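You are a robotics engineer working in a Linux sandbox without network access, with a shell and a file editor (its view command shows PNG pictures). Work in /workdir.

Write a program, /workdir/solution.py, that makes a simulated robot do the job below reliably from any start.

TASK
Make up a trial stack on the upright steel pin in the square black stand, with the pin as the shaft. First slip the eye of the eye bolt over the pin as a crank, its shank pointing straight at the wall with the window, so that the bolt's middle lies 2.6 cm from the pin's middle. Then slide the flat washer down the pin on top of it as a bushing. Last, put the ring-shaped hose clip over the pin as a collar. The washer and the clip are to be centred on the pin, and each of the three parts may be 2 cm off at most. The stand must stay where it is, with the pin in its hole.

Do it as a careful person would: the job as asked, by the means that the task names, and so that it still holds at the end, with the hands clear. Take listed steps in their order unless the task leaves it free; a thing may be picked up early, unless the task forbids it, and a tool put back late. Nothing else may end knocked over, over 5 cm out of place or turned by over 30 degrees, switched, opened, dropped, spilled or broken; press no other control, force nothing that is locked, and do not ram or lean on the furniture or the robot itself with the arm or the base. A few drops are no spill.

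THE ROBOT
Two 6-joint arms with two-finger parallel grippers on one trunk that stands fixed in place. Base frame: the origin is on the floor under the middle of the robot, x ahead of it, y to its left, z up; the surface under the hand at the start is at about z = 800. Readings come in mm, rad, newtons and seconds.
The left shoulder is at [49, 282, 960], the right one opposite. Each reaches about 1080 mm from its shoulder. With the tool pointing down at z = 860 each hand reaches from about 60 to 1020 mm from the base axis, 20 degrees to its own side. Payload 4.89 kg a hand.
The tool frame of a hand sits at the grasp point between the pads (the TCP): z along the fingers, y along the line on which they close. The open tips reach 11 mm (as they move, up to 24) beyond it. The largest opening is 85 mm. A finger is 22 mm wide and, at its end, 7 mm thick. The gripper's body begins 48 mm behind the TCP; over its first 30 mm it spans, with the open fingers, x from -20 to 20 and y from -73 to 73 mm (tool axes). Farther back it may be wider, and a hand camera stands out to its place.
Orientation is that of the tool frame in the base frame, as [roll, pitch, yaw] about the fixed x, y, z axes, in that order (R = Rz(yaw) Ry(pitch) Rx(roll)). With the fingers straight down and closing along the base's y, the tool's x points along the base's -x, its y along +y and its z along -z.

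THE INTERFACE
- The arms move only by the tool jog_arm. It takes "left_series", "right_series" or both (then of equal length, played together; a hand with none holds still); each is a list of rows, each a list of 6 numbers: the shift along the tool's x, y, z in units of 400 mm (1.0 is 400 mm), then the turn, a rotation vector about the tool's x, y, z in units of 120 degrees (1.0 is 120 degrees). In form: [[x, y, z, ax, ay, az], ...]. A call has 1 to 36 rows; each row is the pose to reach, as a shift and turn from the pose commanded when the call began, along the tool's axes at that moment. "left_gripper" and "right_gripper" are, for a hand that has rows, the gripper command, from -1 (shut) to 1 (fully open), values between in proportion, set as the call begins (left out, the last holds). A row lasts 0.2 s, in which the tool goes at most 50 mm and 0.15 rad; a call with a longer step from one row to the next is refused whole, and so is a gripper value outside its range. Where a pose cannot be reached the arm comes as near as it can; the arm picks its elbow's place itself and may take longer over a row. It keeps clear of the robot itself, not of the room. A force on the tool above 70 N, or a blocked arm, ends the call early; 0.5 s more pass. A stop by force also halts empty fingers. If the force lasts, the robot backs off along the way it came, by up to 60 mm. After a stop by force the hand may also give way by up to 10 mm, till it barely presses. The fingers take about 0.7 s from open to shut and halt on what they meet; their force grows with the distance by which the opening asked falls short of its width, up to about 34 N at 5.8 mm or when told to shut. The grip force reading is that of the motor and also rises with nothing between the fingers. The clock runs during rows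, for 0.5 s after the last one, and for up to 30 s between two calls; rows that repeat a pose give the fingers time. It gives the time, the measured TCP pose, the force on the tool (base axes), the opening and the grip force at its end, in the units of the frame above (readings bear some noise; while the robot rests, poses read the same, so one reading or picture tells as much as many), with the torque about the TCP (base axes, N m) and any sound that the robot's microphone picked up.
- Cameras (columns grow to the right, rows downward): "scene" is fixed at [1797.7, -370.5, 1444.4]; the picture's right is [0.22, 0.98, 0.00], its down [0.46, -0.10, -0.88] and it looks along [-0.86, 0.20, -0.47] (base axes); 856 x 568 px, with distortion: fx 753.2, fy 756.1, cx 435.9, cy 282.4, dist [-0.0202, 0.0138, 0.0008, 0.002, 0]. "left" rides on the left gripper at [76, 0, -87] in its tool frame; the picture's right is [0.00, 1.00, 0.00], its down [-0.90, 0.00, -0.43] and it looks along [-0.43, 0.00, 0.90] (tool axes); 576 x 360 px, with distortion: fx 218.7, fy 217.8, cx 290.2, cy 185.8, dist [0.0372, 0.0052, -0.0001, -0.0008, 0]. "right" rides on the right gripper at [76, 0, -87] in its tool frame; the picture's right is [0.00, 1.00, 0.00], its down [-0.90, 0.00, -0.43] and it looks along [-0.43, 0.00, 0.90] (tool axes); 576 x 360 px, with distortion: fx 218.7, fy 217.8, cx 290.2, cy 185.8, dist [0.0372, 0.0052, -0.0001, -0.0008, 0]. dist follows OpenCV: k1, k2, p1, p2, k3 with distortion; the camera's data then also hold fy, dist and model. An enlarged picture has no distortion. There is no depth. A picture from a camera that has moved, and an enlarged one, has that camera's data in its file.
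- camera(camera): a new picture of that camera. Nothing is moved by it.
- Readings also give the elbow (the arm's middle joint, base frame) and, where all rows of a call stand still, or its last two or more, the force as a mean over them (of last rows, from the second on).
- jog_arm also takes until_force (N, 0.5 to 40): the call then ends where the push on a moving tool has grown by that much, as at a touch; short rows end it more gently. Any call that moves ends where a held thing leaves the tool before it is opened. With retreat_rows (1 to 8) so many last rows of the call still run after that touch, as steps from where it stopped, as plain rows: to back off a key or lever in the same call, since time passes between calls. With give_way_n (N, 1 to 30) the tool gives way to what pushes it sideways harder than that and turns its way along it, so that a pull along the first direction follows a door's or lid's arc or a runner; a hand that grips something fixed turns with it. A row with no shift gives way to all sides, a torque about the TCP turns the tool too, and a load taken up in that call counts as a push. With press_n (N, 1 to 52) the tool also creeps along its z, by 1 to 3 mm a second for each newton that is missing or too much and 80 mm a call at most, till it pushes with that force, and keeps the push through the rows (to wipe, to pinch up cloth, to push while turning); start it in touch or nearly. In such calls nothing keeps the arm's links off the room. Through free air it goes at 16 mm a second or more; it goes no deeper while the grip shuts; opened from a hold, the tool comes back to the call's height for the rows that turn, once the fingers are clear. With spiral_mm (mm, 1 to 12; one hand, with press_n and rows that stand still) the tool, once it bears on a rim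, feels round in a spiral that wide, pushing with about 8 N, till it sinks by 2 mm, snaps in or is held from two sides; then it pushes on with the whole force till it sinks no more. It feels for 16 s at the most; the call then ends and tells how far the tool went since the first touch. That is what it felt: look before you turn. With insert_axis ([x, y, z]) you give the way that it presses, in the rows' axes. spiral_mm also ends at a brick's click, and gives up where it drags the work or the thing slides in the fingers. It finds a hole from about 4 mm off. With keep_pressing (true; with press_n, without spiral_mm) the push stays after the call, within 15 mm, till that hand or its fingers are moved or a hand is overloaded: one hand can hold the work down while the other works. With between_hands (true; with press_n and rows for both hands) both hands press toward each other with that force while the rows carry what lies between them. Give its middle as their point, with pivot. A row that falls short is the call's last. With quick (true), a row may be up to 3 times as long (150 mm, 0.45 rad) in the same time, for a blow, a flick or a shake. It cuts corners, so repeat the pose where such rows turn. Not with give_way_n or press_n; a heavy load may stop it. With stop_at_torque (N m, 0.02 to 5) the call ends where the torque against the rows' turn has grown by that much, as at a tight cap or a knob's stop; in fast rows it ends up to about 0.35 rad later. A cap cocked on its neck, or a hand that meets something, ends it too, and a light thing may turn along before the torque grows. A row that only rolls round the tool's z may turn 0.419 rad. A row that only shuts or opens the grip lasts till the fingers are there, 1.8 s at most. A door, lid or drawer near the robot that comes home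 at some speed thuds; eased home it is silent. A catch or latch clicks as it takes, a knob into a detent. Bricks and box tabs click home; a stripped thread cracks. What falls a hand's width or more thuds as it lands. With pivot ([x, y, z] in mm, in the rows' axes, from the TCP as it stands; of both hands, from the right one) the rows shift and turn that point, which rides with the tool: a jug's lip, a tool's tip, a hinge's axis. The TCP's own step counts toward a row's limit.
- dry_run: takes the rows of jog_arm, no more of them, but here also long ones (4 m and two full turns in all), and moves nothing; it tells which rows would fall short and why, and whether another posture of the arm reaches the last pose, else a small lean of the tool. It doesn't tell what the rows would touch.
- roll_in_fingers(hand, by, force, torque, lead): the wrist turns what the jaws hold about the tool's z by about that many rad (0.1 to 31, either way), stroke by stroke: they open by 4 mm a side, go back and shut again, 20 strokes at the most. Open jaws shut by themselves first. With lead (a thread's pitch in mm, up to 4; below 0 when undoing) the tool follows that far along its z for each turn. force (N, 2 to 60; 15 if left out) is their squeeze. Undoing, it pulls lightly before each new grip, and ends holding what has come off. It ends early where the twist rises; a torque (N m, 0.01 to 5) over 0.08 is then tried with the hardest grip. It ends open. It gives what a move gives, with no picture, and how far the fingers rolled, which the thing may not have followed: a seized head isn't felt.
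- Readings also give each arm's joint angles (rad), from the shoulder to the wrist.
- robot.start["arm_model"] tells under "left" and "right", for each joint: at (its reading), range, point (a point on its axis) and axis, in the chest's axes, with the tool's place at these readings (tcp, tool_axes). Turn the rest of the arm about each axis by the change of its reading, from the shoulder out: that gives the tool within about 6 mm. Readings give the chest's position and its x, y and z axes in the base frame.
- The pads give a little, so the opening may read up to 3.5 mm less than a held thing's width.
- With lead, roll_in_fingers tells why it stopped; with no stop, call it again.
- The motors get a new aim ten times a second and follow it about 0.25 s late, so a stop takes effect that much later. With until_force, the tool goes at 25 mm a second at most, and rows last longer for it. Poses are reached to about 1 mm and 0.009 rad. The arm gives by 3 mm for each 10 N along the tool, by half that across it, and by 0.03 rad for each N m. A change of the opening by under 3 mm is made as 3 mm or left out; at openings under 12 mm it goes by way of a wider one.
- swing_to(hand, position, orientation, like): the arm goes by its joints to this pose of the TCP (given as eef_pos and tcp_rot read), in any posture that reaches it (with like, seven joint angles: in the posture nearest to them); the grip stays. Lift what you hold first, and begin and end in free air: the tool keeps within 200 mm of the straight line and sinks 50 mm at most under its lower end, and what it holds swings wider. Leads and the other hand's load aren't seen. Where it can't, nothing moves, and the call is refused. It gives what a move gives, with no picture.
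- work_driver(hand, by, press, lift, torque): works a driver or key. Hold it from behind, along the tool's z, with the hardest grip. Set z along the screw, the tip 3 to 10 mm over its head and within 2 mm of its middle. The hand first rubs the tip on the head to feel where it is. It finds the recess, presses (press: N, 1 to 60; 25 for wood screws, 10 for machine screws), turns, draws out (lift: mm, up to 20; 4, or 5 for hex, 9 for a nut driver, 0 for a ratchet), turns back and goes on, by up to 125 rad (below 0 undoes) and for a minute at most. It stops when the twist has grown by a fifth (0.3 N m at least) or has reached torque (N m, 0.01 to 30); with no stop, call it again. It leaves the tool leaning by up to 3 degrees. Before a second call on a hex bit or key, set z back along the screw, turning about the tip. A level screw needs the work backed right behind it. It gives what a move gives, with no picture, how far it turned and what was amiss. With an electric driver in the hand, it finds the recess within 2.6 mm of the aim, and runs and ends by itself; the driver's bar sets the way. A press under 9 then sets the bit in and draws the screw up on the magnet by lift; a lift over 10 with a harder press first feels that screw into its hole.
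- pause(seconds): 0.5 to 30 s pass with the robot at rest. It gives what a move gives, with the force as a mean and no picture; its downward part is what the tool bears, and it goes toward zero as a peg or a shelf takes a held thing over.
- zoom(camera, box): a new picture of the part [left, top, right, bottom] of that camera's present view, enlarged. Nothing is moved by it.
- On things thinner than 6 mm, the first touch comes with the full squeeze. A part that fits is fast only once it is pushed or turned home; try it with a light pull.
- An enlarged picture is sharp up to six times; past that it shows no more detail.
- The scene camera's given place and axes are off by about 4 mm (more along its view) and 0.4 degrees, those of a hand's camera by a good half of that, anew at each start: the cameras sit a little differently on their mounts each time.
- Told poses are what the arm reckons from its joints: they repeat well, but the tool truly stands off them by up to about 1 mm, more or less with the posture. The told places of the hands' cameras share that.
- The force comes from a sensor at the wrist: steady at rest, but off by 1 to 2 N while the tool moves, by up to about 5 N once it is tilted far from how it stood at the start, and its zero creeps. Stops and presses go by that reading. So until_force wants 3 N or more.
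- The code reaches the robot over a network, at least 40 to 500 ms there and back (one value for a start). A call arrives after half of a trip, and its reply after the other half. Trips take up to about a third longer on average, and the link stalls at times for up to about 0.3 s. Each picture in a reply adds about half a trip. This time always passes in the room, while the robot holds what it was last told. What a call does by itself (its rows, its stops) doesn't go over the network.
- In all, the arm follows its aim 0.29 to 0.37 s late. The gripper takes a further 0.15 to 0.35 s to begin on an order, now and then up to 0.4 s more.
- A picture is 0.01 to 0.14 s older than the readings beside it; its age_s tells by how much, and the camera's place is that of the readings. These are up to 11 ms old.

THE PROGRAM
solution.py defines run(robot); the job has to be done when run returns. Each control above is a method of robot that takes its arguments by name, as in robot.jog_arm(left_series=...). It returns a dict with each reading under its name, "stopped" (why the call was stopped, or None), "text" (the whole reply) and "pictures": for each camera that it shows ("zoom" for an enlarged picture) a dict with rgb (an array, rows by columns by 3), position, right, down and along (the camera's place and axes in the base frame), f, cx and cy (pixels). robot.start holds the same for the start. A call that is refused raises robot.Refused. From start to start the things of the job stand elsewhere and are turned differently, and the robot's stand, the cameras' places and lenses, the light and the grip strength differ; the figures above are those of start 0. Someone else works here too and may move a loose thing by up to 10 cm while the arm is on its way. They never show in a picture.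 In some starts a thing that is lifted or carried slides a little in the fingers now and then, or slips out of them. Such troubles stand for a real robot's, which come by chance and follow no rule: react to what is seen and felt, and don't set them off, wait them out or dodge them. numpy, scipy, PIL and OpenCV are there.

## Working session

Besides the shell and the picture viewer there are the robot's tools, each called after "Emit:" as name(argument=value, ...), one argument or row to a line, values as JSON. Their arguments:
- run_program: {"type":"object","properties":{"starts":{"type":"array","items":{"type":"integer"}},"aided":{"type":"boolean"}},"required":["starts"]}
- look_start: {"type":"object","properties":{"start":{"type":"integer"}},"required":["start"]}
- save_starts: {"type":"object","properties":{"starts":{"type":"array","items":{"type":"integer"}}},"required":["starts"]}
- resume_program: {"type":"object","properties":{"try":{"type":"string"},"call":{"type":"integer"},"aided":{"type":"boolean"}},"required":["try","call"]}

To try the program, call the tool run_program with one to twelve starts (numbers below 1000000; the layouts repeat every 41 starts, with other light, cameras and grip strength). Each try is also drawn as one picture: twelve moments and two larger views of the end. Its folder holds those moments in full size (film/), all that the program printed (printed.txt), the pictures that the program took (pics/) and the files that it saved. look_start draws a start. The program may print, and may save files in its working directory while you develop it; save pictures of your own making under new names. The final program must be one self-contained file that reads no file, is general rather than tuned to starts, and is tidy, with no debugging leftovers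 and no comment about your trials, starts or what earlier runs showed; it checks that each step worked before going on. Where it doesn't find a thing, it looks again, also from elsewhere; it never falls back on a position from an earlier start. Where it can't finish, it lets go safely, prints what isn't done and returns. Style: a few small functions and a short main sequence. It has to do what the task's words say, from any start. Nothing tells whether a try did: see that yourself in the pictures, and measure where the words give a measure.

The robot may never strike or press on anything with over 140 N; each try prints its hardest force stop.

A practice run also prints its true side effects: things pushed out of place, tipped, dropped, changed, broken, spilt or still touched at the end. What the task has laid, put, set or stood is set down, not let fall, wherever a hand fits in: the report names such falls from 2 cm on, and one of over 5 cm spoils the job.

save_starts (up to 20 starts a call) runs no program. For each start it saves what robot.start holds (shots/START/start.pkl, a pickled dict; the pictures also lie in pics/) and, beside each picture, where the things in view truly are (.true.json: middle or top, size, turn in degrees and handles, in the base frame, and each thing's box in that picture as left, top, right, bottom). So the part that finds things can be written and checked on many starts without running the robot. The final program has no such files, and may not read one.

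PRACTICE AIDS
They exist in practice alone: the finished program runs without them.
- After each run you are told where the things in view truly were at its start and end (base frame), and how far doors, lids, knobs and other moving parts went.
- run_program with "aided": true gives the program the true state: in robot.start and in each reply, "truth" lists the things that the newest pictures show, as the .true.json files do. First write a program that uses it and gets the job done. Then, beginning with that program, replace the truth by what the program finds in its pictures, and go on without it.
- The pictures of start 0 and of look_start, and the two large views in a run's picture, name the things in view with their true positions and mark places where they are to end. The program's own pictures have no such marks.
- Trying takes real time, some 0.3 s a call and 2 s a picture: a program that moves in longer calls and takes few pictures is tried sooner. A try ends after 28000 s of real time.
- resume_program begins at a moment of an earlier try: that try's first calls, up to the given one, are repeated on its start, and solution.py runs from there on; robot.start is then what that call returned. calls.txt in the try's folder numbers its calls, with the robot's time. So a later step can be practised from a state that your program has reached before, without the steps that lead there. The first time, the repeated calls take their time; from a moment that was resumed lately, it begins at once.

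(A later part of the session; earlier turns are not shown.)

```bash
cd /workdir && cp main.py solution.py && wc -l solution.py && cat solution.py | head -420
```

```text
811 solution.py
"""Stack an eye bolt, a washer and a hose clip on the upright pin of a stand.

Lengths are in mm and angles in rad, in the base frame unless said otherwise.
"""
from collections import namedtuple
from itertools import islice, product

import cv2
import numpy as np
from scipy.spatial import cKDTree
from scipy.spatial.transform import Rotation

deg = np.radians
UP = np.array([0.0, 0.0, 1.0])


# ---------------------------------------------------------------- geometry

def towards(angle):
    return np.array([np.cos(angle), np.sin(angle), 0.0])


def bearing(vector):
    return np.arctan2(vector[1], vector[0])


def wrapped(angle):
    return (angle + np.pi) % (2 * np.pi) - np.pi


def at_height(point, z):
    return np.array([point[0], point[1], z])


def apart(a, b):
    """Distance as seen from above."""
    return np.linalg.norm((a - b)[..., :2], axis=-1)


def turned(points, angle):
    return points @ np.array([towards(angle), towards(angle + np.pi / 2), UP])


def patch(x0, x1, y0, y1, z=0.0, step=1.0):
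    """Points that fill a level rectangle."""
    return np.mgrid[x0:x1 + step / 2:step, y0:y1 + step / 2:step, z:z + 0.5].reshape(3, -1).T


def disc(centre, radius, step):
    grid = patch(-radius, radius, -radius, radius, step=step)
    return centre + grid[apart(grid, 0) <= radius]


def circle(radius, z, tube=0.0, facing=0, count=36):
    """Outline rows: point, tangent, the side it is seen from (0: any), offset to a tube's silhouette."""
    out = np.array([towards(a) for a in np.linspace(0, 2 * np.pi, count, endpoint=False)])
    return np.column_stack([radius * out + z * UP, np.cross(UP, out), facing * out, np.full(count, tube)])


def rotation(angle, axis):
    return Rotation.from_rotvec(angle * axis).as_matrix()


def tilted(outline, matrix):
    return np.column_stack([(outline[:, :9].reshape(-1, 3) @ matrix.T).reshape(-1, 9), outline[:, 9]])


# ---------------------------------------------------------------- the room and the parts

WINDOW = deg(-90)                # the wall with the window is on the robot's right
THREADING = WINDOW + np.pi       # the hand's heading at the pin
BENCH = 800.0
STAND_TOP = BENCH + 18
EYE_TOP = STAND_TOP + 8
PIN_TOP = BENCH + 54
STAND_HALF = 45.0
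STAND_HOLES = patch(-26, 26, -26, 26, step=52)
PIN_OUTLINE = np.vstack([circle(4.4, -0.6, 0.6), circle(4.7, -0.2), circle(4.4, 0), circle(4.15, 0),
                         [[0, 0, z, *UP, 0, 0, 0, side] for z in range(-12, 0, 2) for side in (5, -5)]])
SEARCH_SPOTS = [np.array([x, y + shift, BENCH])
                for x, shift in ((660, 0), (840, 60), (1020, 0)) for y in (-390, -150, 90, 330)]

# ring: outline of the ring; lug: points on what sticks out of it; radius: of the ring;
# height: up to which the pads get a hold; width: between the pads; offset: from the pads to the ring's middle;
# seat: height it is set down at; headings: of a hand that can grip it, in degrees from the lug;
# patch: a free place for it on the stand, from the pin toward the stand's middle and to one side.
Part = namedtuple("Part", "name ring lug radius height width squeeze offset seat headings patch")
BOLT = Part("eye bolt", np.vstack([circle(12, 4, tube, count=28) for tube in (4, 3, 1, -1, -3, -4)]),
            lug=patch(20, 66, -4, 4, 4), radius=16, height=4, width=8, squeeze=8, offset=30,
            seat=STAND_TOP, headings=[180], patch=(50, 0))
WASHER = Part("washer", np.vstack([circle(12, 2.5), circle(12, 0, facing=1, count=18),
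                                   circle(6.5, 2.5), circle(6.5, 0, facing=-1, count=18)]),
              lug=np.empty((0, 3)), radius=12, height=2.5, width=24, squeeze=4, offset=0,
              seat=EYE_TOP, headings=range(0, 360, 15), patch=(38, 32))
CLIP = Part("hose clip", np.vstack([circle(21, 12), circle(20.2, 12), circle(20.6, 0)]),
            lug=patch(24, 29, -9, 15, 7), radius=21, height=12, width=42, squeeze=6, offset=0,
            seat=EYE_TOP, headings=[0, 180], patch=(35, 41))
PARTS = (BOLT, WASHER, CLIP)

Pose = namedtuple("Pose", "centre angle")     # of a part: under its ring's middle, and its lug's bearing
Fit = namedtuple("Fit", "place score")
FAINT_FIT, GOOD_FIT, CLEAR_FIT = 0.06, 0.3, 0.55


class Failed(Exception):
    """A step could not be done."""


# ---------------------------------------------------------------- seeing

def projection(picture):
    lens = np.array([[picture["f"], 0, picture["cx"]], [0, picture["f"], picture["cy"]], [0, 0, 1]])
    return lens @ [picture["right"], picture["down"], picture["along"]]


class View:
    """An enlarged picture whose edge directions are compared with outlines of known shape."""

    def __init__(self, picture, point, camera_shift):
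        self.eye, self.matrix = picture["position"] + camera_shift, projection(picture)
        self.scale = picture["f"] / np.linalg.norm(point - self.eye)
        self.grey = cv2.GaussianBlur(np.float32(picture["rgb"]).mean(axis=2), (0, 0), max(0.7, 0.15 * self.scale))
        edges = self.squared_slope(self.grey)
        self.edges = edges / (abs(edges) + 36 + 4 * np.median(abs(edges)))
        crisp = self.squared_slope(self.grey - cv2.GaussianBlur(self.grey, (0, 0), 0.8 * self.scale))
        self.crisp = crisp / (abs(crisp) + 36 + 4 * np.median(abs(crisp))) ** 0.9      # soft shadows left out
        self.busy = abs(self.edges) ** 3

    def squared_slope(self, image):
        """Squaring drops an edge's sign: bare steel may be lighter or darker than its ground."""
        return ((cv2.Scharr(image, -1, 1, 0) + 1j * cv2.Scharr(image, -1, 0, 1)) * self.scale / 32) ** 2

    def pixels(self, points):
        p = (points - self.eye) @ self.matrix.T
        return (p[..., 0] + 1j * p[..., 1]) / p[..., 2]

    def sample(self, image, points, blur):
        """The image, blurred by so many mm, where the points show; 0 outside the picture."""
        at = self.pixels(points)
        flat = np.resize(at, (at.size // 1000 + 1, 1000))
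        image = cv2.GaussianBlur(np.float32(np.dstack([image.real, image.imag])), (0, 0), blur * self.scale)
        values = cv2.remap(image, np.float32(flat.real), np.float32(flat.imag), cv2.INTER_LINEAR)
        return np.resize(values[..., 0] + 1j * values[..., 1], at.shape)

    def agreement(self, field, outline, places, blur):
        """How well the edges follow the outline, for each place and each visible point of it."""
        visible = ((self.eye - places.mean(axis=0) - outline[:, :3]) * outline[:, 6:9]).sum(axis=1) >= 0
        points, along, _, tube = np.split(outline[visible], [3, 6, 9], axis=1)
        points = places[:, None] + points
        side = np.cross(along, self.eye - points)
        points = points + tube * side / (np.linalg.norm(side, axis=2, keepdims=True) + 1e-9)
        across = 1j * (self.pixels(points + 0.1 * along) - self.pixels(points)) + 1e-9
        return (self.sample(field, points, blur) * across.conj() / across).real

    def fits(self, outline, places, slack=9):
        """Distinct places for the outline near the given ones, best first, scored by how its worse half fits."""
        if len(places) > 3000:
            busy = self.sample(self.busy, places, 10).real
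            places = places[busy >= min(0.01, busy.max())]
        scores = [self.agreement(self.edges, outline, some, 0.5).clip(max=0.5).mean(axis=1)
                  for some in np.array_split(places, len(places) // 3000 + 1)]
        places = places[np.argsort(-np.concatenate(scores))]
        while len(places):
            best, places = places[0], places[apart(places, places[0]) > 25]
            for radius, step, blur in ((slack, 0.45, 0.35), (0.6, 0.06, 0.2)):
                near = disc(best, radius, step)
                best = near[np.argmax(self.agreement(self.crisp, outline, near, blur).mean(axis=1))]
            agree = np.sort(self.agreement(self.edges, outline, disc(best, 0.5, 0.25), 0.2).max(axis=0))
            yield Fit(best, agree[:len(agree) // 2].mean())

    def fit(self, outline, place, radius):
        return next(self.fits(outline, disc(place, radius, 1)))

    def fit_pin(self, top, radius):
        return next(self.fits(PIN_OUTLINE, disc(top, radius, 0.5), slack=1.35))

    def fit_swivelled(self, outline, centre, pivot, axis, degrees=range(-18, 19, 6)):
        """The same for a ring that may have tipped about an axis through the pivot; in doubt, by less."""
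        fits = {}
        for tilt in deg(degrees):
            swivel = rotation(tilt, axis)
            fits[tilt] = self.fit(tilted(outline, swivel), pivot + swivel @ (centre - pivot), 5)
        return fits[max(fits, key=lambda tilt: fits[tilt].score - 0.35 * abs(tilt))]

    def fit_propped(self, part, places, side):
        """The best fit of a ring that may be tipped up to face about that side: the fit, its bearing and its tilt."""
        found = []
        for facing, tilt in product(side + deg(range(-45, 46, 15)), deg([0, *range(20, 91, 10)])):
            tip = rotation(tilt, towards(facing + np.pi / 2))
            rise = part.radius * (np.sin(tilt) if tilt < deg(85) else 1.2)      # on edge, it may stand on its lug
            fit = next(self.fits(tilted(part.ring, tip), places + rise * UP, slack=1.35))
            if tip[:, 2] @ (self.eye - fit.place) > 0.3 * np.linalg.norm(self.eye - fit.place):      # not edge-on
                found.append((fit, facing, tilt))
        return max(found, key=lambda one: one[0].score)

    def recognise(self, part, fit):
        """The part's pose if the ring fits well and has the part's lug, else None."""
        if fit.score < GOOD_FIT:
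            return None
        if not len(part.lug):
            return Pose(fit.place, 0.0)
        angles = deg(np.arange(360))
        busy = self.sample(self.busy, fit.place + [turned(part.lug, a) for a in angles], 0.5).real.mean(axis=1)
        return Pose(fit.place, angles[np.argmax(busy)]) if busy.max() > 0.2 else None

    def brightness(self, points):
        return self.sample(self.grey, points, 0.3).real

    def find_stand(self, spot):
        """The pose of a dark square of the stand's size near the spot, or None."""
        corner = at_height(spot - 250, STAND_TOP)
        plan = self.brightness(corner + patch(0, 499, 0, 499)).reshape(500, 500).T
        dark = cv2.morphologyEx(np.uint8(plan < 0.55 * np.percentile(self.grey, 80)), cv2.MORPH_OPEN, np.ones((9, 9)))
        for contour in cv2.findContours(dark, cv2.RETR_LIST, cv2.CHAIN_APPROX_SIMPLE)[0]:
            (x, y), sides, angle = cv2.minAreaRect(contour)
            filled = cv2.contourArea(cv2.convexHull(contour)) > 0.82 * np.prod(sides)
            if filled and np.allclose(sides, 2 * STAND_HALF + 4, atol=12):
                return Pose(corner + [x, y, 0], deg(angle))
        return None


# ---------------------------------------------------------------- moving

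class Arm:
    """One arm, steered by a point that rides with the hand (focus, in tool axes).

    The hand points down, its camera on the side given by the heading, and leans
    away from the arm's base only as far as the reach demands.
    """
    TIP = np.array([0.0, 0.0, 24.0])
    HEEL = np.array([-11.0, 0.0, 24.0])      # the fingertips' lowest edge when the camera leans out
    STRETCH, SIDESTEP, WRIST, HAND = 810.0, 130.0, 100.0, 266.0
    UPRIGHT_REACH, FULL_REACH = 905.0, 1086.0

    def __init__(self, robot, name):
        self.robot, self.name, self.reply = robot, name, robot.start
        self.base = np.add(robot.start["chest position"], robot.start["arm_model"][name]["point"][0])
        self.inward = -np.sign(self.base[1])
        self.focus = self.TIP
        picture = robot.start["pictures"][name]
        self.camera_place = (picture["position"] - self.read("eef_pos")) @ self.axes
        self.camera_matrix, self.camera_size = projection(picture) @ self.axes, picture["rgb"].shape[1::-1]
        self.camera_shift = np.zeros(3)
        self.pin = None                      # the pin's top as this arm measures it

    def read(self, what):
        return np.array(self.reply[f"{self.name}_{what}"])

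    @property
    def axes(self):
        return Rotation.from_euler("xyz", self.read("tcp_rot")).as_matrix()

    @property
    def point(self):
        return self.read("eef_pos") + self.axes @ self.focus

    def in_tool(self, points):
        return (points - self.read("eef_pos")) @ self.axes

    def outward(self, point):
        return towards(self.heading_for(point))

    def lean_for(self, tip):
        """The least lean with which the fingertips get there, else the one that gets nearest."""
        lean = deg(np.arange(0, 54, 0.5))
        wrist = np.maximum(apart(tip, self.base) - 0.98 * self.HAND * np.sin(lean), self.SIDESTEP)
        out = np.sqrt(wrist ** 2 - self.SIDESTEP ** 2) - self.WRIST * np.cos(lean)
        rise = tip[2] - self.base[2] + self.HAND * np.cos(lean) - self.WRIST * np.sin(lean)
        return lean[np.argmin(np.maximum(np.hypot(out, rise), self.STRETCH))]

    def roll_for(self, point, heading):
        """The last joint's angle, counted from the gap between its two stops."""
        return (self.inward * (heading - bearing(point - self.base)) + deg(8)) % (2 * np.pi)

    def heading_for(self, point, roll=deg(18)):
        """The heading at that roll; by default with the camera on the far side."""
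        return bearing(point - self.base) + self.inward * (roll - deg(8))

    def leaning(self, point, lean):
        return rotation(lean, np.cross(self.outward(point), UP))

    def attitude(self, point, roll, lean):
        return self.leaning(point, lean) @ turned(np.diag([1, -1, -1]), self.heading_for(point, roll)).T

    def row(self, point, roll, lean, *skew):
        axes = self.attitude(point, roll, lean) @ Rotation.from_rotvec(skew).as_matrix()
        turn = Rotation.from_matrix(self.axes.T @ axes).as_rotvec()
        return np.r_[self.in_tool(point - axes @ self.focus) / 400, turn / deg(120)]

    def jog(self, rows, opening=None, **options):
        if opening is not None:
            options[f"{self.name}_gripper"] = opening / 42.5 - 1
        self.reply = self.robot.jog_arm(**{f"{self.name}_series": np.array(rows).tolist()}, **options)
        return not self.reply["stopped"]

    def move(self, point, heading=None, least_lean=0.0, step=35.0, **options):
        """Take the focus straight to the point; False if the move was stopped."""
        start = self.point
        lean = np.arcsin(self.axes[:, 2] @ self.outward(start))
        facing = bearing(self.leaning(start, -lean) @ self.axes[:, 0])
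        heading = facing if heading is None else heading
        end_lean = max(least_lean, self.lean_for(point - self.focus[0] * towards(heading)))
        roll = self.roll_for(start, facing)
        skew = Rotation.from_matrix(self.attitude(start, roll, lean).T @ self.axes).as_rotvec()
        first = np.r_[start, roll, lean, skew]
        change = np.r_[point, self.roll_for(point, heading), end_lean, 0, 0, 0] - first
        turn = np.linalg.norm(change[3:]) + apart(point, start) / 500
        count = int(max(np.linalg.norm(change[:3]) / step, turn / 0.125)) + 1
        way = np.linspace(first, first + change, count + 1)[1:]
        return all(self.jog([self.row(pose[:3], *pose[3:]) for pose in leg], **options)
                   for leg in np.array_split(way, max(count // 36, int(turn / 2.8)) + 1))

    def rise(self, z, **options):
        if self.point[2] < z - 2:
            lean = np.arcsin(self.axes[:, 2] @ self.outward(self.point))
            self.move(at_height(self.point, z), least_lean=lean, step=12, **options)

    def feel_down(self, point, **options):
        """Go down slowly to the point or the first touch; returns the height reached."""
        self.move(point, step=3, until_force=3, **options)
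        return self.point[2]

    def grip(self, opening):
        self.jog(np.zeros((5, 6)), opening)

    def holds(self, part):
        return abs(self.read("width") - part.width) < 3 and self.read("grasp_force") > 1.5

    def let_go(self):
        self.grip(self.read("width") + 12)
        self.rise(PIN_TOP + 25)

    def park(self):
        rest = self.base + [450, 0, 60]
        if np.linalg.norm(self.point - rest) > 20:
            self.focus = self.TIP
            self.rise(PIN_TOP + 40)
            self.move(rest, self.heading_for(rest, deg(100)))

    def look(self, point, radius):
        """A view of everything within the radius of the point."""
        seen = (self.in_tool(point + circle(radius, 0)[:, :3]) - self.camera_place) @ self.camera_matrix.T
        seen = seen[:, :2] / seen[:, 2:]
        low = np.clip(seen.min(axis=0), 0, np.subtract(self.camera_size, 30))
        high = np.clip(seen.max(axis=0), low + 30, self.camera_size)
        reply = self.robot.zoom(camera=self.name, box=[int(v) for v in (*low, *high)])
        return View(reply["pictures"]["zoom"], point, self.axes @ self.camera_shift)

    def look_down_on(self, spot, radius):
        self.focus = self.TIP
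        self.rise(PIN_TOP + 30)
        self.move(spot + 200 * UP - 90 * self.outward(spot), self.heading_for(spot), deg(20), opening=85)
        return self.look(spot, radius)

    def hides(self, points):
        """Which points the wide open hand may hide from its own camera."""
        x, y, z = (self.in_tool(points) - self.camera_place).T
        return ((x < -0.62 * z) & (abs(y) > 0.36 * z)) | (x < -1.4 * z)

    def inspect(self, part, place):
        """The part's pose from a picture of just that place, or None if it is not there."""
        view = self.look(place + 5 * UP, part.radius + 22 + part.offset)
        return view.recognise(part, view.fit(part.ring, place, 8))

    def sees_pin(self):
        """Look whether the pin is still in its place, and take that place anew."""
        fit = self.look(self.pin, 22).fit_pin(self.pin, 12)
        seen = fit.score > GOOD_FIT and apart(fit.place, self.pin) < 5
        if seen:
            self.pin = fit.place
        return seen

    def calibrate(self, guess):
        """Look at the pin's top from three sides and solve for its place and the camera's shift on its mount."""
        self.focus, self.camera_shift = self.TIP, np.zeros(3)
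        terms, seen = [], []
        self.move(guess + 70 * UP, self.heading_for(guess, deg(70)), opening=60)
        for roll, back in ((70, 70), (70, 0), (220, 10)):
            heading = self.heading_for(guess, deg(roll))
            self.move(guess + 25 * UP - back * towards(heading), heading)
            view = self.look(guess, 22)
            top, score = view.fit_pin(guess, 15)
            if score < GOOD_FIT:
                return False
            ray = top - view.eye
            terms.append(np.c_[np.eye(2), -np.c_[np.eye(2), -ray[:2] / ray[2]] @ self.axes])
            seen.extend(top[:2])
        solution = np.linalg.lstsq(np.vstack(terms), seen, rcond=None)[0]
        if abs(np.vstack(terms) @ solution - seen).max() > 1 or np.linalg.norm(solution[2:]) > 14:
            return False
        self.pin, self.camera_shift = at_height(solution, PIN_TOP), solution[2:]
        return True


# ---------------------------------------------------------------- the bench

class Bench:
    """Both arms and what has been seen so far."""

    def __init__(self, robot):
        self.arms = [Arm(robot, "right"), Arm(robot, "left")]      # the one in use comes first
        self.stand = self.pin = None
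        self.waiting, self.last_seen = list(PARTS), {}

    def use(self, arm):
        if arm is not self.arms[0]:
            self.arms.reverse()
        self.arms[1].park()
        return arm

    def nearest(self, point):
        return min(self.arms, key=lambda arm: apart(point, arm.base))

    def calibrated(self, arm):
        self.use(arm)
        if arm.pin is None and not (arm.calibrate(self.pin) or arm.calibrate(self.pin)):
            raise Failed(f"the {arm.name} hand does not see the pin")
        return arm

    def scan(self, near, radius):
```

```bash
cd /workdir && sed -n '421,900p' main.py
```

```text
        """Views from above, first of one place and then of all the bench around it."""
        for spot in [at_height(near, BENCH)] + sorted(SEARCH_SPOTS, key=lambda spot: apart(spot, near)):
            arm = self.use(min(self.arms, key=lambda arm: max(apart(spot, arm.base), 1020)))
            yield spot, arm.look_down_on(spot, radius)

    def off_stand(self, points):
        """How far outside the stand's edge the points are."""
        beyond = abs(turned(points - self.stand.centre, -self.stand.angle)[..., :2]) - STAND_HALF
        return apart(beyond.clip(min=0), 0) + np.minimum(beyond.max(axis=-1), 0)

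    def sides(self, near):
        """The bearings of the stand's four sides, the nearest first."""
        sides = self.stand.angle + deg([0, 90, 180, 270])
        return sorted(sides, key=lambda side: towards(side) @ (self.stand.centre - near))

    def ground(self, points):
        """The points let down on the bench or the stand."""
        return np.c_[points[:, :2], np.where(self.off_stand(points) < 0, STAND_TOP, BENCH)]

    def find_pin(self):
        for spot, view in self.scan(np.mean(SEARCH_SPOTS, axis=0), 190):
            stand, arm = view.find_stand(spot), self.arms[0]
            stand = stand and (view := arm.look_down_on(stand.centre, 110)).find_stand(stand.centre)
            if not stand:
                continue
            shaft = patch(-3, 3, -3, 3) + np.linspace(0, (STAND_TOP - PIN_TOP) * UP, 8)[:, None]
            tops = at_height(stand.centre, PIN_TOP) + turned(STAND_HOLES, stand.angle)
            for top in sorted(tops, key=lambda top: -view.brightness(top + shaft).mean()):
                if arm.calibrate(top):
                    self.pin, self.stand = arm.pin, Pose(stand.centre + arm.pin - top, stand.angle)
                    self.arms[1].pin = None
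                    return
        raise Failed("the stand with the pin is not to be seen")

    def check_pin(self, arm, back=70):
        """Look down on the pin with the hand that far back; a stand that has shifted is found anew first."""
        for _ in range(3):
            self.calibrated(arm).focus = Arm.TIP
            arm.rise(PIN_TOP + 15)
            arm.move(arm.pin + 25 * UP - back * towards(THREADING), THREADING, opening=85)
            if arm.sees_pin() and apart(arm.pin, self.pin) < 5:
                return True
            self.find_pin()
        return False

    def find(self, part):
        """The pose of a part that is yet to be stacked and points on everything else near it, if it lies flat."""
        for spot, view in self.scan(self.last_seen.get(part.name, self.pin), 135):
            arm, places = self.arms[0], self.ground(disc(spot, 220, 1.5))
            off_pin = places[apart(places, self.pin) > 24]
            for other in self.waiting[1:]:
                if (fit := next(view.fits(other.ring, off_pin))).score > GOOD_FIT:
                    self.last_seen[other.name] = fit.place
            for fit in islice(view.fits(part.ring, places if part is BOLT else off_pin), 5):
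                if pose := fit.score > FAINT_FIT and arm.inspect(part, fit.place):
                    if apart(pose.centre, spot) > 60:
                        view = arm.look_down_on(pose.centre, 135)
                        pose = arm.inspect(part, pose.centre) or pose
                    self.last_seen[part.name] = pose.centre
                    return pose, self.clutter(view, part, pose)
        return None, None

    def clutter(self, view, part, pose):
        if pose.centre[2] > BENCH:
            return cKDTree((disc(self.pin, 16, 2) if part is BOLT else footprint(BOLT, Pose(self.pin, WINDOW)))[:, :2])
        places = disc(pose.centre, 280, 1.5)
        places = places[view.sample(view.busy, places, 1).real > 0.3]
        own = cKDTree(footprint(part, pose)[:, :2]).query(places[:, :2])[0] < 4 + part.radius / 2
        seen = places[~(own | self.arms[0].hides(places) | (self.off_stand(places) < 20))]
        stand = disc(self.stand.centre, 2 * STAND_HALF, 1)
        return cKDTree(np.vstack([seen, stand[self.off_stand(stand) < -2]])[:, :2])

    def things_around(self, near):
        """The middles of whatever shows on the bench around a place, the nearest first."""
        spot, view = next(self.scan(near, 135))
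        places = disc(spot + 15 * UP, 150, 1.5)
        places = places[(view.sample(view.busy, places, 1).real > 0.3) & (self.off_stand(places) > 10)]
        places = places[~self.arms[0].hides(places)]
        while len(places):
            thing = apart(places, places[np.argmin(apart(places, spot))]) < 50
            yield places[thing].mean(axis=0)
            places = places[~thing]

    def free_patch(self, part, near):
        """From the pin to the nearest place on the stand that has room for the part and the fingers."""
        middle = bearing(self.stand.centre - self.pin)
        side = wrapped(bearing(near - self.pin) - middle)
        return turned(np.array([part.patch[0], np.copysign(part.patch[1], side), 0]), middle)


def footprint(part, pose):
    return np.vstack([disc(pose.centre, part.radius, 2), pose.centre + turned(part.lug, pose.angle)])


def clearance(clutter, points):
    return clutter.query(points[:, :2])[0].min()


# ---------------------------------------------------------------- getting a part to where it can be gripped

def slide_goal(bench, arm, part, pose, clutter, hold, astride):
    """A free place within upright reach to which the arm can draw the part, and how poor a choice that is."""
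    def cost(goal):
        way = np.linspace(pose.centre, goal, 20)[2:]
        brushes_stand = bench.off_stand(way).min() < min(part.radius + 10, bench.off_stand(pose.centre))
        way = np.vstack([way, way + hold])
        too_far = max(0, apart(goal, arm.base) + part.offset - arm.UPRIGHT_REACH) + max(0, bench.pin[0] - 150 - goal[0])
        room = 20 * min(clearance(clutter, way), part.radius + 18) + 3 * min(clearance(clutter, goal[None]), 65)
        return apart(goal, pose.centre) + 4 * too_far - room + 1000 * brushes_stand
    goals = disc(pose.centre, 260, 13)
    length, pull = apart(goals, pose.centre), (pose.centre - goals) @ arm.outward(pose.centre)
    goal = min(goals[(length > 25) & ((not astride) | (pull > 0.85 * length))], key=cost)
    return goal, cost(goal)


def plan_slide(bench, part, pose, clutter):
    """The arm, the goal, the way from the ring's middle to the fingertips, and whether they pull astride from behind.

    Otherwise they are shut, and are set into the ring or on what can be reached of the part.
    """
    plans = []
    for arm in bench.arms:
        outward, spare = arm.outward(pose.centre), arm.FULL_REACH - apart(pose.centre, arm.base)
        x, y, _ = turned(footprint(part, pose) - pose.centre, -bearing(outward)).T
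        behind = x[abs(y) > 0.75 * part.radius].max() + part.height + 1
        astride = part is not BOLT and behind < spare
        hold = (behind if astride else np.clip(spare, 1 - part.radius, -1.5)) * outward
        if part is BOLT and spare < -9:
            hold = min(hold, 56 * towards(pose.angle) + 7 * outward, key=lambda way: way @ outward)
        hook = pose.centre + hold
        wrist_hits_pin = arm.lean_for(hook + 8 * UP) > deg(41) and apart(hook - 290 * outward, bench.pin) < 65
        if apart(hook, arm.base) < arm.FULL_REACH + 2 and not wrist_hits_pin:
            goal, cost = slide_goal(bench, arm, part, pose, clutter, hold, astride)
            plans.append((cost + 200 * (not astride) + 200 * (spare < 0), arm, goal, hold, astride))
    if not plans:
        raise Failed(f"the {part.name} is out of reach")
    return min(plans, key=lambda plan: plan[0])[1:]


def slide_clear(bench, part, pose, clutter):
    """Draw the part over the bench with the fingertips to where it can be gripped."""
    arm, goal, hold, astride = plan_slide(bench, part, pose, clutter)
    bench.calibrated(arm).focus = Arm.HEEL
    outward, lean = arm.outward(pose.centre), deg(30)
    above = pose.centre + min(hold @ outward, 0) * outward + 28 * UP
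    arm.move(above - 30 * outward + 65 * UP, arm.heading_for(above), lean, opening=2 * part.radius + 25)
    arm.move(above, least_lean=lean)
    close = arm.look(pose.centre, part.radius + 20).fit(part.ring, pose.centre, 8)
    if close.score < GOOD_FIT:
        return
    hook, end = close.place + hold, goal + hold
    arm.grip(1.75 * part.radius if astride else 0)
    arm.move(hook + 20 * UP, arm.heading_for(hook), lean)
    z = arm.feel_down(hook - 4 * UP, least_lean=lean) - 0.5
    if z < hook[2] + 14:
        arm.move(at_height(hook, z), least_lean=lean)
        arm.move(at_height(end, z), arm.heading_for(end), lean, step=8)
        if astride:
            arm.grip(part.width + 6)
        bench.last_seen[part.name] = goal


def nudge_clear(bench, part, pose):
    """With shut fingertips on or in its ring, shift a part on the stand to the free patch, or one beside it away."""
    arm, side = bench.calibrated(bench.nearest(pose.centre)), bench.sides(pose.centre)[0]
    if pose.centre[2] > BENCH:
        heading, goal = THREADING, arm.pin + bench.free_patch(part, pose.centre)
    else:
        heading = min(side + deg([-90, 90]), key=lambda heading: abs(wrapped(heading - THREADING)))
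        goal = pose.centre + (part.radius + 38 - bench.off_stand(pose.centre)) * towards(side)
    arm.focus = Arm.TIP
    arm.move(at_height(pose.centre, PIN_TOP + 10), heading, opening=70)
    ring, score = arm.look(pose.centre, part.radius + 20).fit(part.ring, pose.centre, 2)
    if score < FAINT_FIT:
        return
    lift, play = (3, 9) if part is CLIP else (-0.6, 0)      # the stand itself is never rubbed
    touch = ring + (ring[2] == BENCH) * 4 * towards(side)
    arm.grip(0)
    z = arm.feel_down(touch - 4 * UP) + lift
    if z < ring[2] + 12:
        arm.move(at_height(touch, z))
        arm.move(at_height(goal + play * towards(bearing(goal - ring)), z), step=4)
        bench.last_seen[part.name] = goal
    bench.check_pin(arm)


def find_tipped(bench, part, near):
    """Look from the side for the part on edge or propped on the stand: the best fit, its bearing and its tilt."""
    lookouts = [(bench.stand.centre + (STAND_HALF + 13) * towards(side), side) for side in bench.sides(near)]
    lookouts += [(spot, side) for spot in islice(bench.things_around(near), 2) for side in bench.sides(spot)[:2]]
    seen = []
    for spot, side in sorted(lookouts, key=lambda lookout: apart(lookout[0], near)):
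        arm, spot = bench.calibrated(bench.nearest(spot)), at_height(spot, BENCH)
        arm.focus = Arm.TIP
        arm.move(at_height(spot + 32 * towards(side), PIN_TOP + 15), side, opening=85)
        places = spot + turned(patch(-19, 19, -56, 56, step=1.15), side)
        seen.append(arm.look(spot, 80).fit_propped(part, places, side))
        if seen[-1][0].score > GOOD_FIT:
            break
    return max(seen, key=lambda one: one[0].score)


def lay_flat(bench, part, near):
    """Brush the part over with shut fingertips; False if it is not seen to be tipped up."""
    fit, facing, tilt = find_tipped(bench, part, near)
    if fit.score < 2 * FAINT_FIT or tilt == 0:
        return False
    arm = bench.calibrated(bench.nearest(fit.place))
    arm.focus = Arm.TIP
    behind = at_height(fit.place - (part.radius * np.cos(tilt) + 19) * towards(facing), STAND_TOP)
    heading = bench.sides(bench.stand.centre + towards(facing))[0]
    arm.move(at_height(behind, PIN_TOP + 10), heading, opening=0)
    if arm.feel_down(behind) < EYE_TOP + 3:
        arm.move(arm.point + 2 * UP)
        arm.move(arm.point + (2 * part.radius + 25) * towards(facing), heading, step=4, until_force=6)
        bench.last_seen[part.name] = arm.point
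    return bench.check_pin(arm)


def locate(bench, part):
    """The part's pose and the clutter around it; a part that is tipped up is laid flat first."""
    for _ in range(4):
        near = bench.last_seen.get(part.name, bench.pin)
        pose, clutter = bench.find(part)
        flat = pose and (pose.centre[2] > BENCH or bench.off_stand(pose.centre) > part.radius + 6)
        if flat or not lay_flat(bench, part, pose.centre if pose else near):
            break
    if not pose:
        raise Failed(f"the {part.name} is not to be seen")
    return pose, clutter


# ---------------------------------------------------------------- stacking

def plan_grip(bench, part, pose, clutter):
    """The arm and heading for an upright grip with room for the fingers, if there is one."""
    depth, most_lean = (11, deg(9)) if pose.centre[2] > BENCH else (20, deg(3.2))
    finger = patch(-11, 11, 0, depth) + [-part.offset, part.width / 2, 0]
    fingers = np.vstack([finger, finger * [1, -1, 1]])
    plans = []
    for arm in bench.arms:
        for heading in pose.angle + deg(part.headings):
            room = clearance(clutter, pose.centre + turned(fingers, heading))
            lean = arm.lean_for(pose.centre - part.offset * towards(heading))
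            roll = arm.roll_for(pose.centre, heading)
            gap = lean * abs(turned(arm.outward(pose.centre), -heading)) @ [11, part.width, 0]      # under a pad
            if room > 2 and lean < most_lean and gap < 0.6 * part.height and deg(15) < roll < deg(345):
                tilt, turn = lean + arm.lean_for(bench.pin), abs(roll - arm.roll_for(bench.pin, THREADING))
                plans.append((30 * tilt + turn / 3 + (arm.pin is None) / 2 - min(room, 12) / 2, arm, heading))
    return min(plans, key=lambda plan: plan[0])[1:] if plans else (None, None)


def pick_up(arm, part, pose, heading):
    """Look once more from close by, then grip the part; False if it is not in the hand."""
    arm.focus = Arm.TIP + [part.offset, 0, 0]
    arm.move(at_height(pose.centre, PIN_TOP + 25), heading, opening=part.width + 30)
    arm.move(pose.centre + 28 * UP, heading)
    close = arm.inspect(part, pose.centre)
    if not close or abs(wrapped(close.angle - pose.angle)) > deg(20):
        return False
    heading += wrapped(close.angle - pose.angle)
    arm.move(close.centre + 18 * UP, heading, step=3, opening=part.width + 11)
    if arm.feel_down(close.centre - 8 * UP, heading=heading) > close.centre[2] + 2.5 + part.height / 4:
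        return False
    if close.centre[2] > BENCH and part is not WASHER:      # keep the fingertips from rubbing the stand
        arm.move(arm.point + 2.5 * UP)
    arm.grip(part.width - part.squeeze)
    if not arm.holds(part):
        arm.grip(part.width + 11)
        return False
    return True


def carry(arm, part, way):
    return all(arm.move(point, heading, step=25) and arm.holds(part) for point, heading in way)


def sits_level(arm, part, gripped):
    """Measure the held ring and make it the focus; False if it has tipped too far in the fingers."""
    pads = arm.read("eef_pos") + arm.axes @ Arm.TIP
    ring, centre = tilted(part.ring, arm.axes @ gripped.T), pads + part.offset * arm.axes[:, 0]
    view, swivel = arm.look(centre, part.radius + 12), (ring, centre, pads, arm.axes[:, 1])
    fit = view.fit_swivelled(*swivel)
    if part is BOLT and view.fit_swivelled(*swivel, degrees=(-36, -48, -60)).score > 0.9 * fit.score:
        return False
    if fit.score > GOOD_FIT:
        arm.focus = arm.in_tool(fit.place)
    return fit.score > GOOD_FIT or part is CLIP      # the clip is wide enough to go on unmeasured


def bring_to_stand(bench, arm, part, gripped):
    """Take the gripped part to just over the free patch: low, and square across the edge. False if it is lost."""
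    def carry_at(z, *way):
        return carry(arm, part, [(at_height(point, z), heading) for point, heading in way])
    start, heading, z, high = arm.point, bearing(arm.axes[:, 0]), STAND_TOP + 16, PIN_TOP + 10
    end = arm.pin + bench.free_patch(part, start)
    if start[2] > STAND_TOP - 9:
        return carry_at(high if part is BOLT else z, (start, heading), (end, heading), (end, THREADING))
    out = towards(bench.sides(start)[0])
    clear = bench.stand.centre @ out + STAND_HALF + 33 + part.offset      # from here on it can be turned
    away, gate = (point + max(0, clear - point @ out) * out for point in (start, end))
    if not carry_at(z, (away, heading), (gate, THREADING)):
        return False
    if part is BOLT:      # an eye that droops would catch on the stand's edge
        z = STAND_TOP + 28 if sits_level(arm, part, gripped) else high
    return carry_at(z, (gate, THREADING), (end, THREADING))


def thread(arm, part, gripped):
    """Bring the held part over the pin and down to its seat; True once it is there."""
    beside = at_height(arm.point, PIN_TOP + (5 if part is WASHER else 11 if part is CLIP else 15))
    for nudge in (0, 0, 0.8, -0.8):
        if not (arm.sees_pin() and sits_level(arm, part, gripped)):
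            break
        over = arm.pin + nudge * towards(THREADING)
        way = [(point, THREADING) for point in (beside, at_height(over, beside[2]), over + 3 * UP)]
        if not carry(arm, part, way):
            break
        if arm.feel_down(at_height(over, part.seat - 2), heading=THREADING) < part.seat + 10:
            return True
        if not carry(arm, part, way[1::-1]):
            break
    return False


def is_seated(arm, part):
    """Seen down the pin: does the part lie around it, and the bolt's shank point at the window?"""
    seat = at_height(arm.pin, part.seat)
    view = arm.look(seat, part.radius + 18 + part.offset)
    fit = view.fit_swivelled(part.ring, seat, seat, arm.axes[:, 1])
    pose = view.recognise(part, fit)
    if pose and part is BOLT:
        return fit.score > CLEAR_FIT and abs(wrapped(pose.angle - WINDOW)) < deg(12)
    if pose and part is WASHER:      # it covers the gap in the bolt's eye, which is darker than the stand
        return (view.brightness(pose.centre + circle(7.7, 2)[:, :3]) < np.percentile(view.grey, 20)).mean() < 0.25
    return bool(pose)


def put_on_pin(bench, arm, part):
    """Thread the gripped part, or else lay it down; True if it is then seen on the pin."""
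    gripped = arm.axes
    balked = not (bring_to_stand(bench, arm, part, gripped) and thread(arm, part, gripped)) and arm.holds(part)
    if balked:
        arm.feel_down(at_height(arm.point, BENCH - 5))
    bench.last_seen[part.name], at_pin = arm.point, not balked and apart(arm.point, arm.pin) < 20
    arm.let_go()
    return any(bench.check_pin(arm, back) and at_pin and is_seated(arm, part) for back in (70, 85))


def stack(bench, part):
    """Put one part on the pin, starting over whenever it has been moved, missed or lost."""
    misses = 0
    for _ in range(20):
        pose, clutter = locate(bench, part)
        arm, heading = plan_grip(bench, part, pose, clutter)
        if not arm or misses == 2:
            misses = 0
            if bench.off_stand(pose.centre) < part.radius + 24:
                nudge_clear(bench, part, pose)
            else:
                slide_clear(bench, part, pose, clutter)
        elif not pick_up(bench.calibrated(arm), part, pose, heading):
            misses += 1
        elif put_on_pin(bench, arm, part):
            return
    raise Failed(f"the {part.name} could not be put on the pin")


def finish(bench):
    """Set down whatever is still held, and take the hand clear."""
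    arm = bench.arms[0]
    if any(arm.holds(part) for part in bench.waiting):
        arm.feel_down(at_height(arm.point, BENCH))
        arm.let_go()
    arm.park()


def run(robot):
    bench = Bench(robot)
    try:
        bench.find_pin()
        while bench.waiting:
            stack(bench, bench.waiting[0])
            bench.waiting.pop(0)
        print("The stack is made up.")
    except (Failed, robot.Refused) as trouble:
        print(f"Not done: {', '.join(part.name for part in bench.waiting)} ({trouble}).")
    try:
        finish(bench)
    except robot.Refused as trouble:
        print(f"Not done: taking the hand clear ({trouble}).")
```

Emit:
run_program(
  starts=[20,21,22,23,24,25,26,27,28,29,30,31],
)

```text
start 20: the program ran to its end; ended at 258 s after 172 calls; force stops 0; side effects: none; picture: runs/037_start20/film.png
truly, at the start (base frame, mm): eye bolt middle [868.0, -51.0, 804.0], turned -90.0 degrees; white bench top [845.0, -200.0, 800.0], turned -90.0 degrees; washer middle [722.0, -219.0, 801.0], turned 177.0 degrees; hose clip middle [797.0, 94.0, 806.0], turned 94.0 degrees; dowel pin middle [763.0, 26.0, 829.0], turned -135.0 degrees; pin stand middle [763.0, -11.0, 809.0], turned -135.0 degrees
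truly, at the end (base frame, mm): eye bolt middle [763.0, 0.0, 822.0], turned -90.0 degrees; white bench top [845.0, -200.0, 800.0], turned -90.0 degrees; washer middle [763.0, 26.0, 827.0], turned 86.0 degrees; hose clip middle [764.0, 22.0, 829.0], turned 17.0 degrees
The stack is made up.

start 21: the program ran to its end; ended at 264 s after 158 calls; force stops 0; side effects: none; picture: runs/037_start21/film.png
truly, at the start (base frame, mm): eye bolt middle [995.0, -106.0, 804.0], turned -90.0 degrees; white bench top [895.0, -150.0, 800.0], turned -90.0 degrees; washer middle [630.0, -44.0, 801.0], turned -111.0 degrees; hose clip middle [1019.0, 87.0, 806.0], turned -121.0 degrees; dowel pin middle [813.0, 76.0, 829.0], turned -135.0 degrees; pin stand middle [813.0, 39.0, 809.0], turned -135.0 degrees
truly, at the end (base frame, mm): eye bolt middle [812.0, 50.0, 822.0], turned -90.0 degrees; white bench top [895.0, -150.0, 800.0], turned -90.0 degrees; washer middle [814.0, 76.0, 827.0], turned 160.0 degrees; hose clip middle [814.0, 81.0, 828.0], turned 178.0 degrees
truly, parts that move: bench scale tare button slides from 0 (shut) to 2 (open) mm: -0 at the start, -0 to -0 on the way, -0 at the end
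The stack is made up.

start 22: the program ran to its end; ended at 193 s after 122 calls; force stops 0; side effects: none; picture: runs/037_start22/film.png
truly, at the start (base frame, mm): eye bolt middle [897.0, -181.0, 804.0], turned -90.0 degrees; white bench top [945.0, -250.0, 800.0], turned -90.0 degrees; washer middle [707.0, -225.0, 801.0], turned -80.0 degrees; hose clip middle [925.0, 101.0, 806.0], turned 22.0 degrees; dowel pin middle [863.0, -24.0, 829.0], turned -135.0 degrees; pin stand middle [863.0, -61.0, 809.0], turned -135.0 degrees
truly, at the end (base frame, mm): eye bolt middle [863.0, -51.0, 822.0], turned -90.0 degrees; white bench top [945.0, -250.0, 800.0], turned -90.0 degrees; washer middle [863.0, -25.0, 827.0], turned -65.0 degrees; hose clip middle [867.0, -26.0, 829.0], turned 10.0 degrees
The stack is made up.

start 23: the program ran to its end; ended at 322 s after 151 calls; force stops 0; side effects: none; picture: runs/037_start23/film.png
truly, at the start (base frame, mm): eye bolt middle [951.0, -112.0, 804.0], turned -90.0 degrees; white bench top [895.0, -150.0, 800.0], turned -90.0 degrees; washer middle [813.0, -195.0, 801.0], turned -120.0 degrees; hose clip middle [1038.0, 147.0, 806.0], turned -6.0 degrees; dowel pin middle [813.0, 76.0, 829.0], turned -135.0 degrees; pin stand middle [813.0, 39.0, 809.0], turned -135.0 degrees
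truly, at the end (base frame, mm): eye bolt middle [813.0, 50.0, 822.0], turned -90.0 degrees; white bench top [895.0, -150.0, 800.0], turned -90.0 degrees; washer middle [813.0, 75.0, 827.0], turned -105.0 degrees; hose clip middle [813.0, 73.0, 829.0], turned 2.0 degrees
The stack is made up.

start 24: the program ran to its end; ended at 197 s after 117 calls; force stops 0; side effects: none; picture: runs/037_start24/film.png
truly, at the start (base frame, mm): eye bolt middle [921.0, -159.0, 804.0], turned -90.0 degrees; white bench top [945.0, -150.0, 800.0], turned -90.0 degrees; washer middle [747.0, 10.0, 801.0], turned 20.0 degrees; hose clip middle [901.0, 221.0, 806.0], turned 58.0 degrees; dowel pin middle [863.0, 76.0, 829.0], turned -135.0 degrees; pin stand middle [863.0, 39.0, 809.0], turned -135.0 degrees
truly, at the end (base frame, mm): eye bolt middle [863.0, 48.0, 822.0], turned -90.0 degrees; white bench top [945.0, -150.0, 800.0], turned -90.0 degrees; washer middle [862.0, 75.0, 827.0], turned 35.0 degrees; hose clip middle [863.0, 71.0, 829.0], turned 1.0 degrees
truly, parts that move: bench scale tare button slides from 0 (shut) to 2 (open) mm: -0 at the start, -0 to -0 on the way, -0 at the end
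The stack is made up.

start 25: the program ran to its end; ended at 332 s after 190 calls; force stops 0; side effects: none; picture: runs/037_start25/film.png
truly, at the start (base frame, mm): eye bolt middle [889.0, -174.0, 804.0], turned -90.0 degrees; white bench top [895.0, -200.0, 800.0], turned -90.0 degrees; washer middle [615.0, -107.0, 801.0], turned 110.0 degrees; hose clip middle [944.0, 57.0, 806.0], turned -115.0 degrees; dowel pin middle [813.0, 26.0, 829.0], turned -135.0 degrees; pin stand middle [813.0, -11.0, 809.0], turned -135.0 degrees
truly, at the end (base frame, mm): eye bolt middle [814.0, -1.0, 822.0], turned -90.0 degrees; white bench top [895.0, -200.0, 800.0], turned -90.0 degrees; washer middle [813.0, 25.0, 827.0], turned 91.0 degrees; hose clip middle [812.0, 30.0, 828.0], turned -180.0 degrees
truly, parts that move: bench scale tare button slides from 0 (shut) to 2 (open) mm: -0 at the start, -0 to -0 on the way, -0 at the end; pendant reverse key slides from 0 (shut) to 2 (open) mm: -0 at the start, -0 to -0 on the way, -0 at the end; pendant power key slides from 0 (shut) to 2 (open) mm: -0 at the start, -0 to -0 on the way, -0 at the end
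The stack is made up.

start 26: the program ran to its end; ended at 207 s after 140 calls; force stops 0; side effects: none; picture: runs/037_start26/film.png
truly, at the start (base frame, mm): eye bolt middle [905.0, -217.0, 804.0], turned -90.0 degrees; white bench top [945.0, -200.0, 800.0], turned -90.0 degrees; washer middle [737.0, -89.0, 801.0], turned 138.0 degrees; hose clip middle [943.0, 129.0, 806.0], turned 164.0 degrees
truly, at the end (base frame, mm): eye bolt middle [863.0, 0.0, 822.0], turned -90.0 degrees; white bench top [945.0, -200.0, 800.0], turned -90.0 degrees; washer middle [864.0, 26.0, 827.0], turned 153.0 degrees; hose clip middle [862.0, 30.0, 828.0], turned -179.0 degrees
truly, parts that move: bench scale tare button slides from 0 (shut) to 2 (open) mm: -0 at the start, -0 to -0 on the way, -0 at the end
The stack is made up.

start 27: the program ran to its end; ended at 333 s after 155 calls; force stops 0; side effects: none; picture: runs/037_start27/film.png
truly, at the start (base frame, mm): eye bolt middle [953.0, 35.0, 804.0], turned -90.0 degrees; white bench top [895.0, -150.0, 800.0], turned -90.0 degrees; washer middle [721.0, -106.0, 801.0], turned 144.0 degrees; hose clip middle [928.0, 153.0, 806.0], turned -126.0 degrees; dowel pin middle [813.0, 76.0, 829.0], turned -135.0 degrees; pin stand middle [813.0, 39.0, 809.0], turned -135.0 degrees
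truly, at the end (base frame, mm): eye bolt middle [813.0, 48.0, 822.0], turned -90.0 degrees; white bench top [895.0, -150.0, 800.0], turned -90.0 degrees; washer middle [812.0, 76.0, 827.0], turned 160.0 degrees; hose clip middle [814.0, 80.0, 828.0], turned 176.0 degrees
truly, parts that move: bench scale tare button slides from 0 (shut) to 2 (open) mm: -0 at the start, -0 to -0 on the way, -0 at the end
The stack is made up.

start 28: the program ran to its end; ended at 365 s after 192 calls; force stops 0; side effects: none; picture: runs/037_start28/film.png
truly, at the start (base frame, mm): eye bolt middle [1015.0, -103.0, 804.0], turned -90.0 degrees; white bench top [945.0, -150.0, 800.0], turned -90.0 degrees; washer middle [774.0, -195.0, 801.0], turned -6.0 degrees; hose clip middle [1036.0, 134.0, 806.0], turned -42.0 degrees; dowel pin middle [863.0, 76.0, 829.0], turned -135.0 degrees
truly, at the end (base frame, mm): eye bolt middle [863.0, 48.0, 822.0], turned -90.0 degrees; white bench top [945.0, -150.0, 800.0], turned -90.0 degrees; washer middle [864.0, 75.0, 827.0], turned 27.0 degrees; hose clip middle [864.0, 73.0, 829.0], turned 0.0 degrees
truly, parts that move: bench scale tare button slides from 0 (shut) to 2 (open) mm: -0 at the start, -0 to -0 on the way, -0 at the end
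The stack is made up.

start 29: the program ran to its end; ended at 273 s after 149 calls; force stops 0; side effects: none; picture: runs/037_start29/film.png
truly, at the start (base frame, mm): eye bolt middle [888.0, -273.0, 804.0], turned -90.0 degrees; white bench top [895.0, -250.0, 800.0], turned -90.0 degrees; washer middle [654.0, -43.0, 801.0], turned 170.0 degrees; hose clip middle [985.0, 84.0, 806.0], turned -31.0 degrees; pin stand middle [813.0, -61.0, 809.0], turned -135.0 degrees; dowel pin middle [813.0, -24.0, 829.0], turned -135.0 degrees
truly, at the end (base frame, mm): eye bolt middle [813.0, -51.0, 822.0], turned -90.0 degrees; white bench top [895.0, -250.0, 800.0], turned -90.0 degrees; washer middle [813.0, -24.0, 827.0], turned 169.0 degrees; hose clip middle [813.0, -27.0, 829.0], turned 1.0 degrees
The stack is made up.

start 30: the program ran to its end; ended at 247 s after 147 calls; force stops 0; side effects: none; picture: runs/037_start30/film.png
truly, at the start (base frame, mm): eye bolt middle [1034.0, -61.0, 804.0], turned -90.0 degrees; white bench top [845.0, -200.0, 800.0], turned -90.0 degrees; washer middle [893.0, -112.0, 801.0], turned -88.0 degrees; hose clip middle [950.0, 172.0, 806.0], turned -49.0 degrees; pin stand middle [763.0, -11.0, 809.0], turned -135.0 degrees; dowel pin middle [763.0, 26.0, 829.0], turned -135.0 degrees; usb stick middle [995.0, -305.0, 804.0], turned -87.0 degrees; usb stick middle [990.0, -200.0, 804.0], turned -94.0 degrees
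truly, at the end (base frame, mm): eye bolt middle [763.0, -1.0, 822.0], turned -90.0 degrees; white bench top [845.0, -200.0, 800.0], turned -90.0 degrees; washer middle [763.0, 25.0, 827.0], turned -75.0 degrees; hose clip middle [764.0, 21.0, 829.0], turned 7.0 degrees
The stack is made up.

start 31: the program ran to its end; ended at 294 s after 139 calls; force stops 0; side effects: none; picture: runs/037_start31/film.png
truly, at the start (base frame, mm): eye bolt middle [964.0, -82.0, 804.0], turned -90.0 degrees; white bench top [895.0, -200.0, 800.0], turned -90.0 degrees; washer middle [829.0, -235.0, 801.0], turned -135.0 degrees; hose clip middle [1049.0, 48.0, 806.0], turned -37.0 degrees; dowel pin middle [813.0, 26.0, 829.0], turned -135.0 degrees
truly, at the end (base frame, mm): eye bolt middle [813.0, -1.0, 822.0], turned -90.0 degrees; white bench top [895.0, -200.0, 800.0], turned -90.0 degrees; washer middle [813.0, 25.0, 827.0], turned -120.0 degrees; hose clip middle [813.0, 23.0, 829.0], turned 0.0 degrees
truly, parts that move: bench scale tare button slides from 0 (shut) to 2 (open) mm: -0 at the start, -0 to -0 on the way, -0 at the end
The stack is made up.
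```

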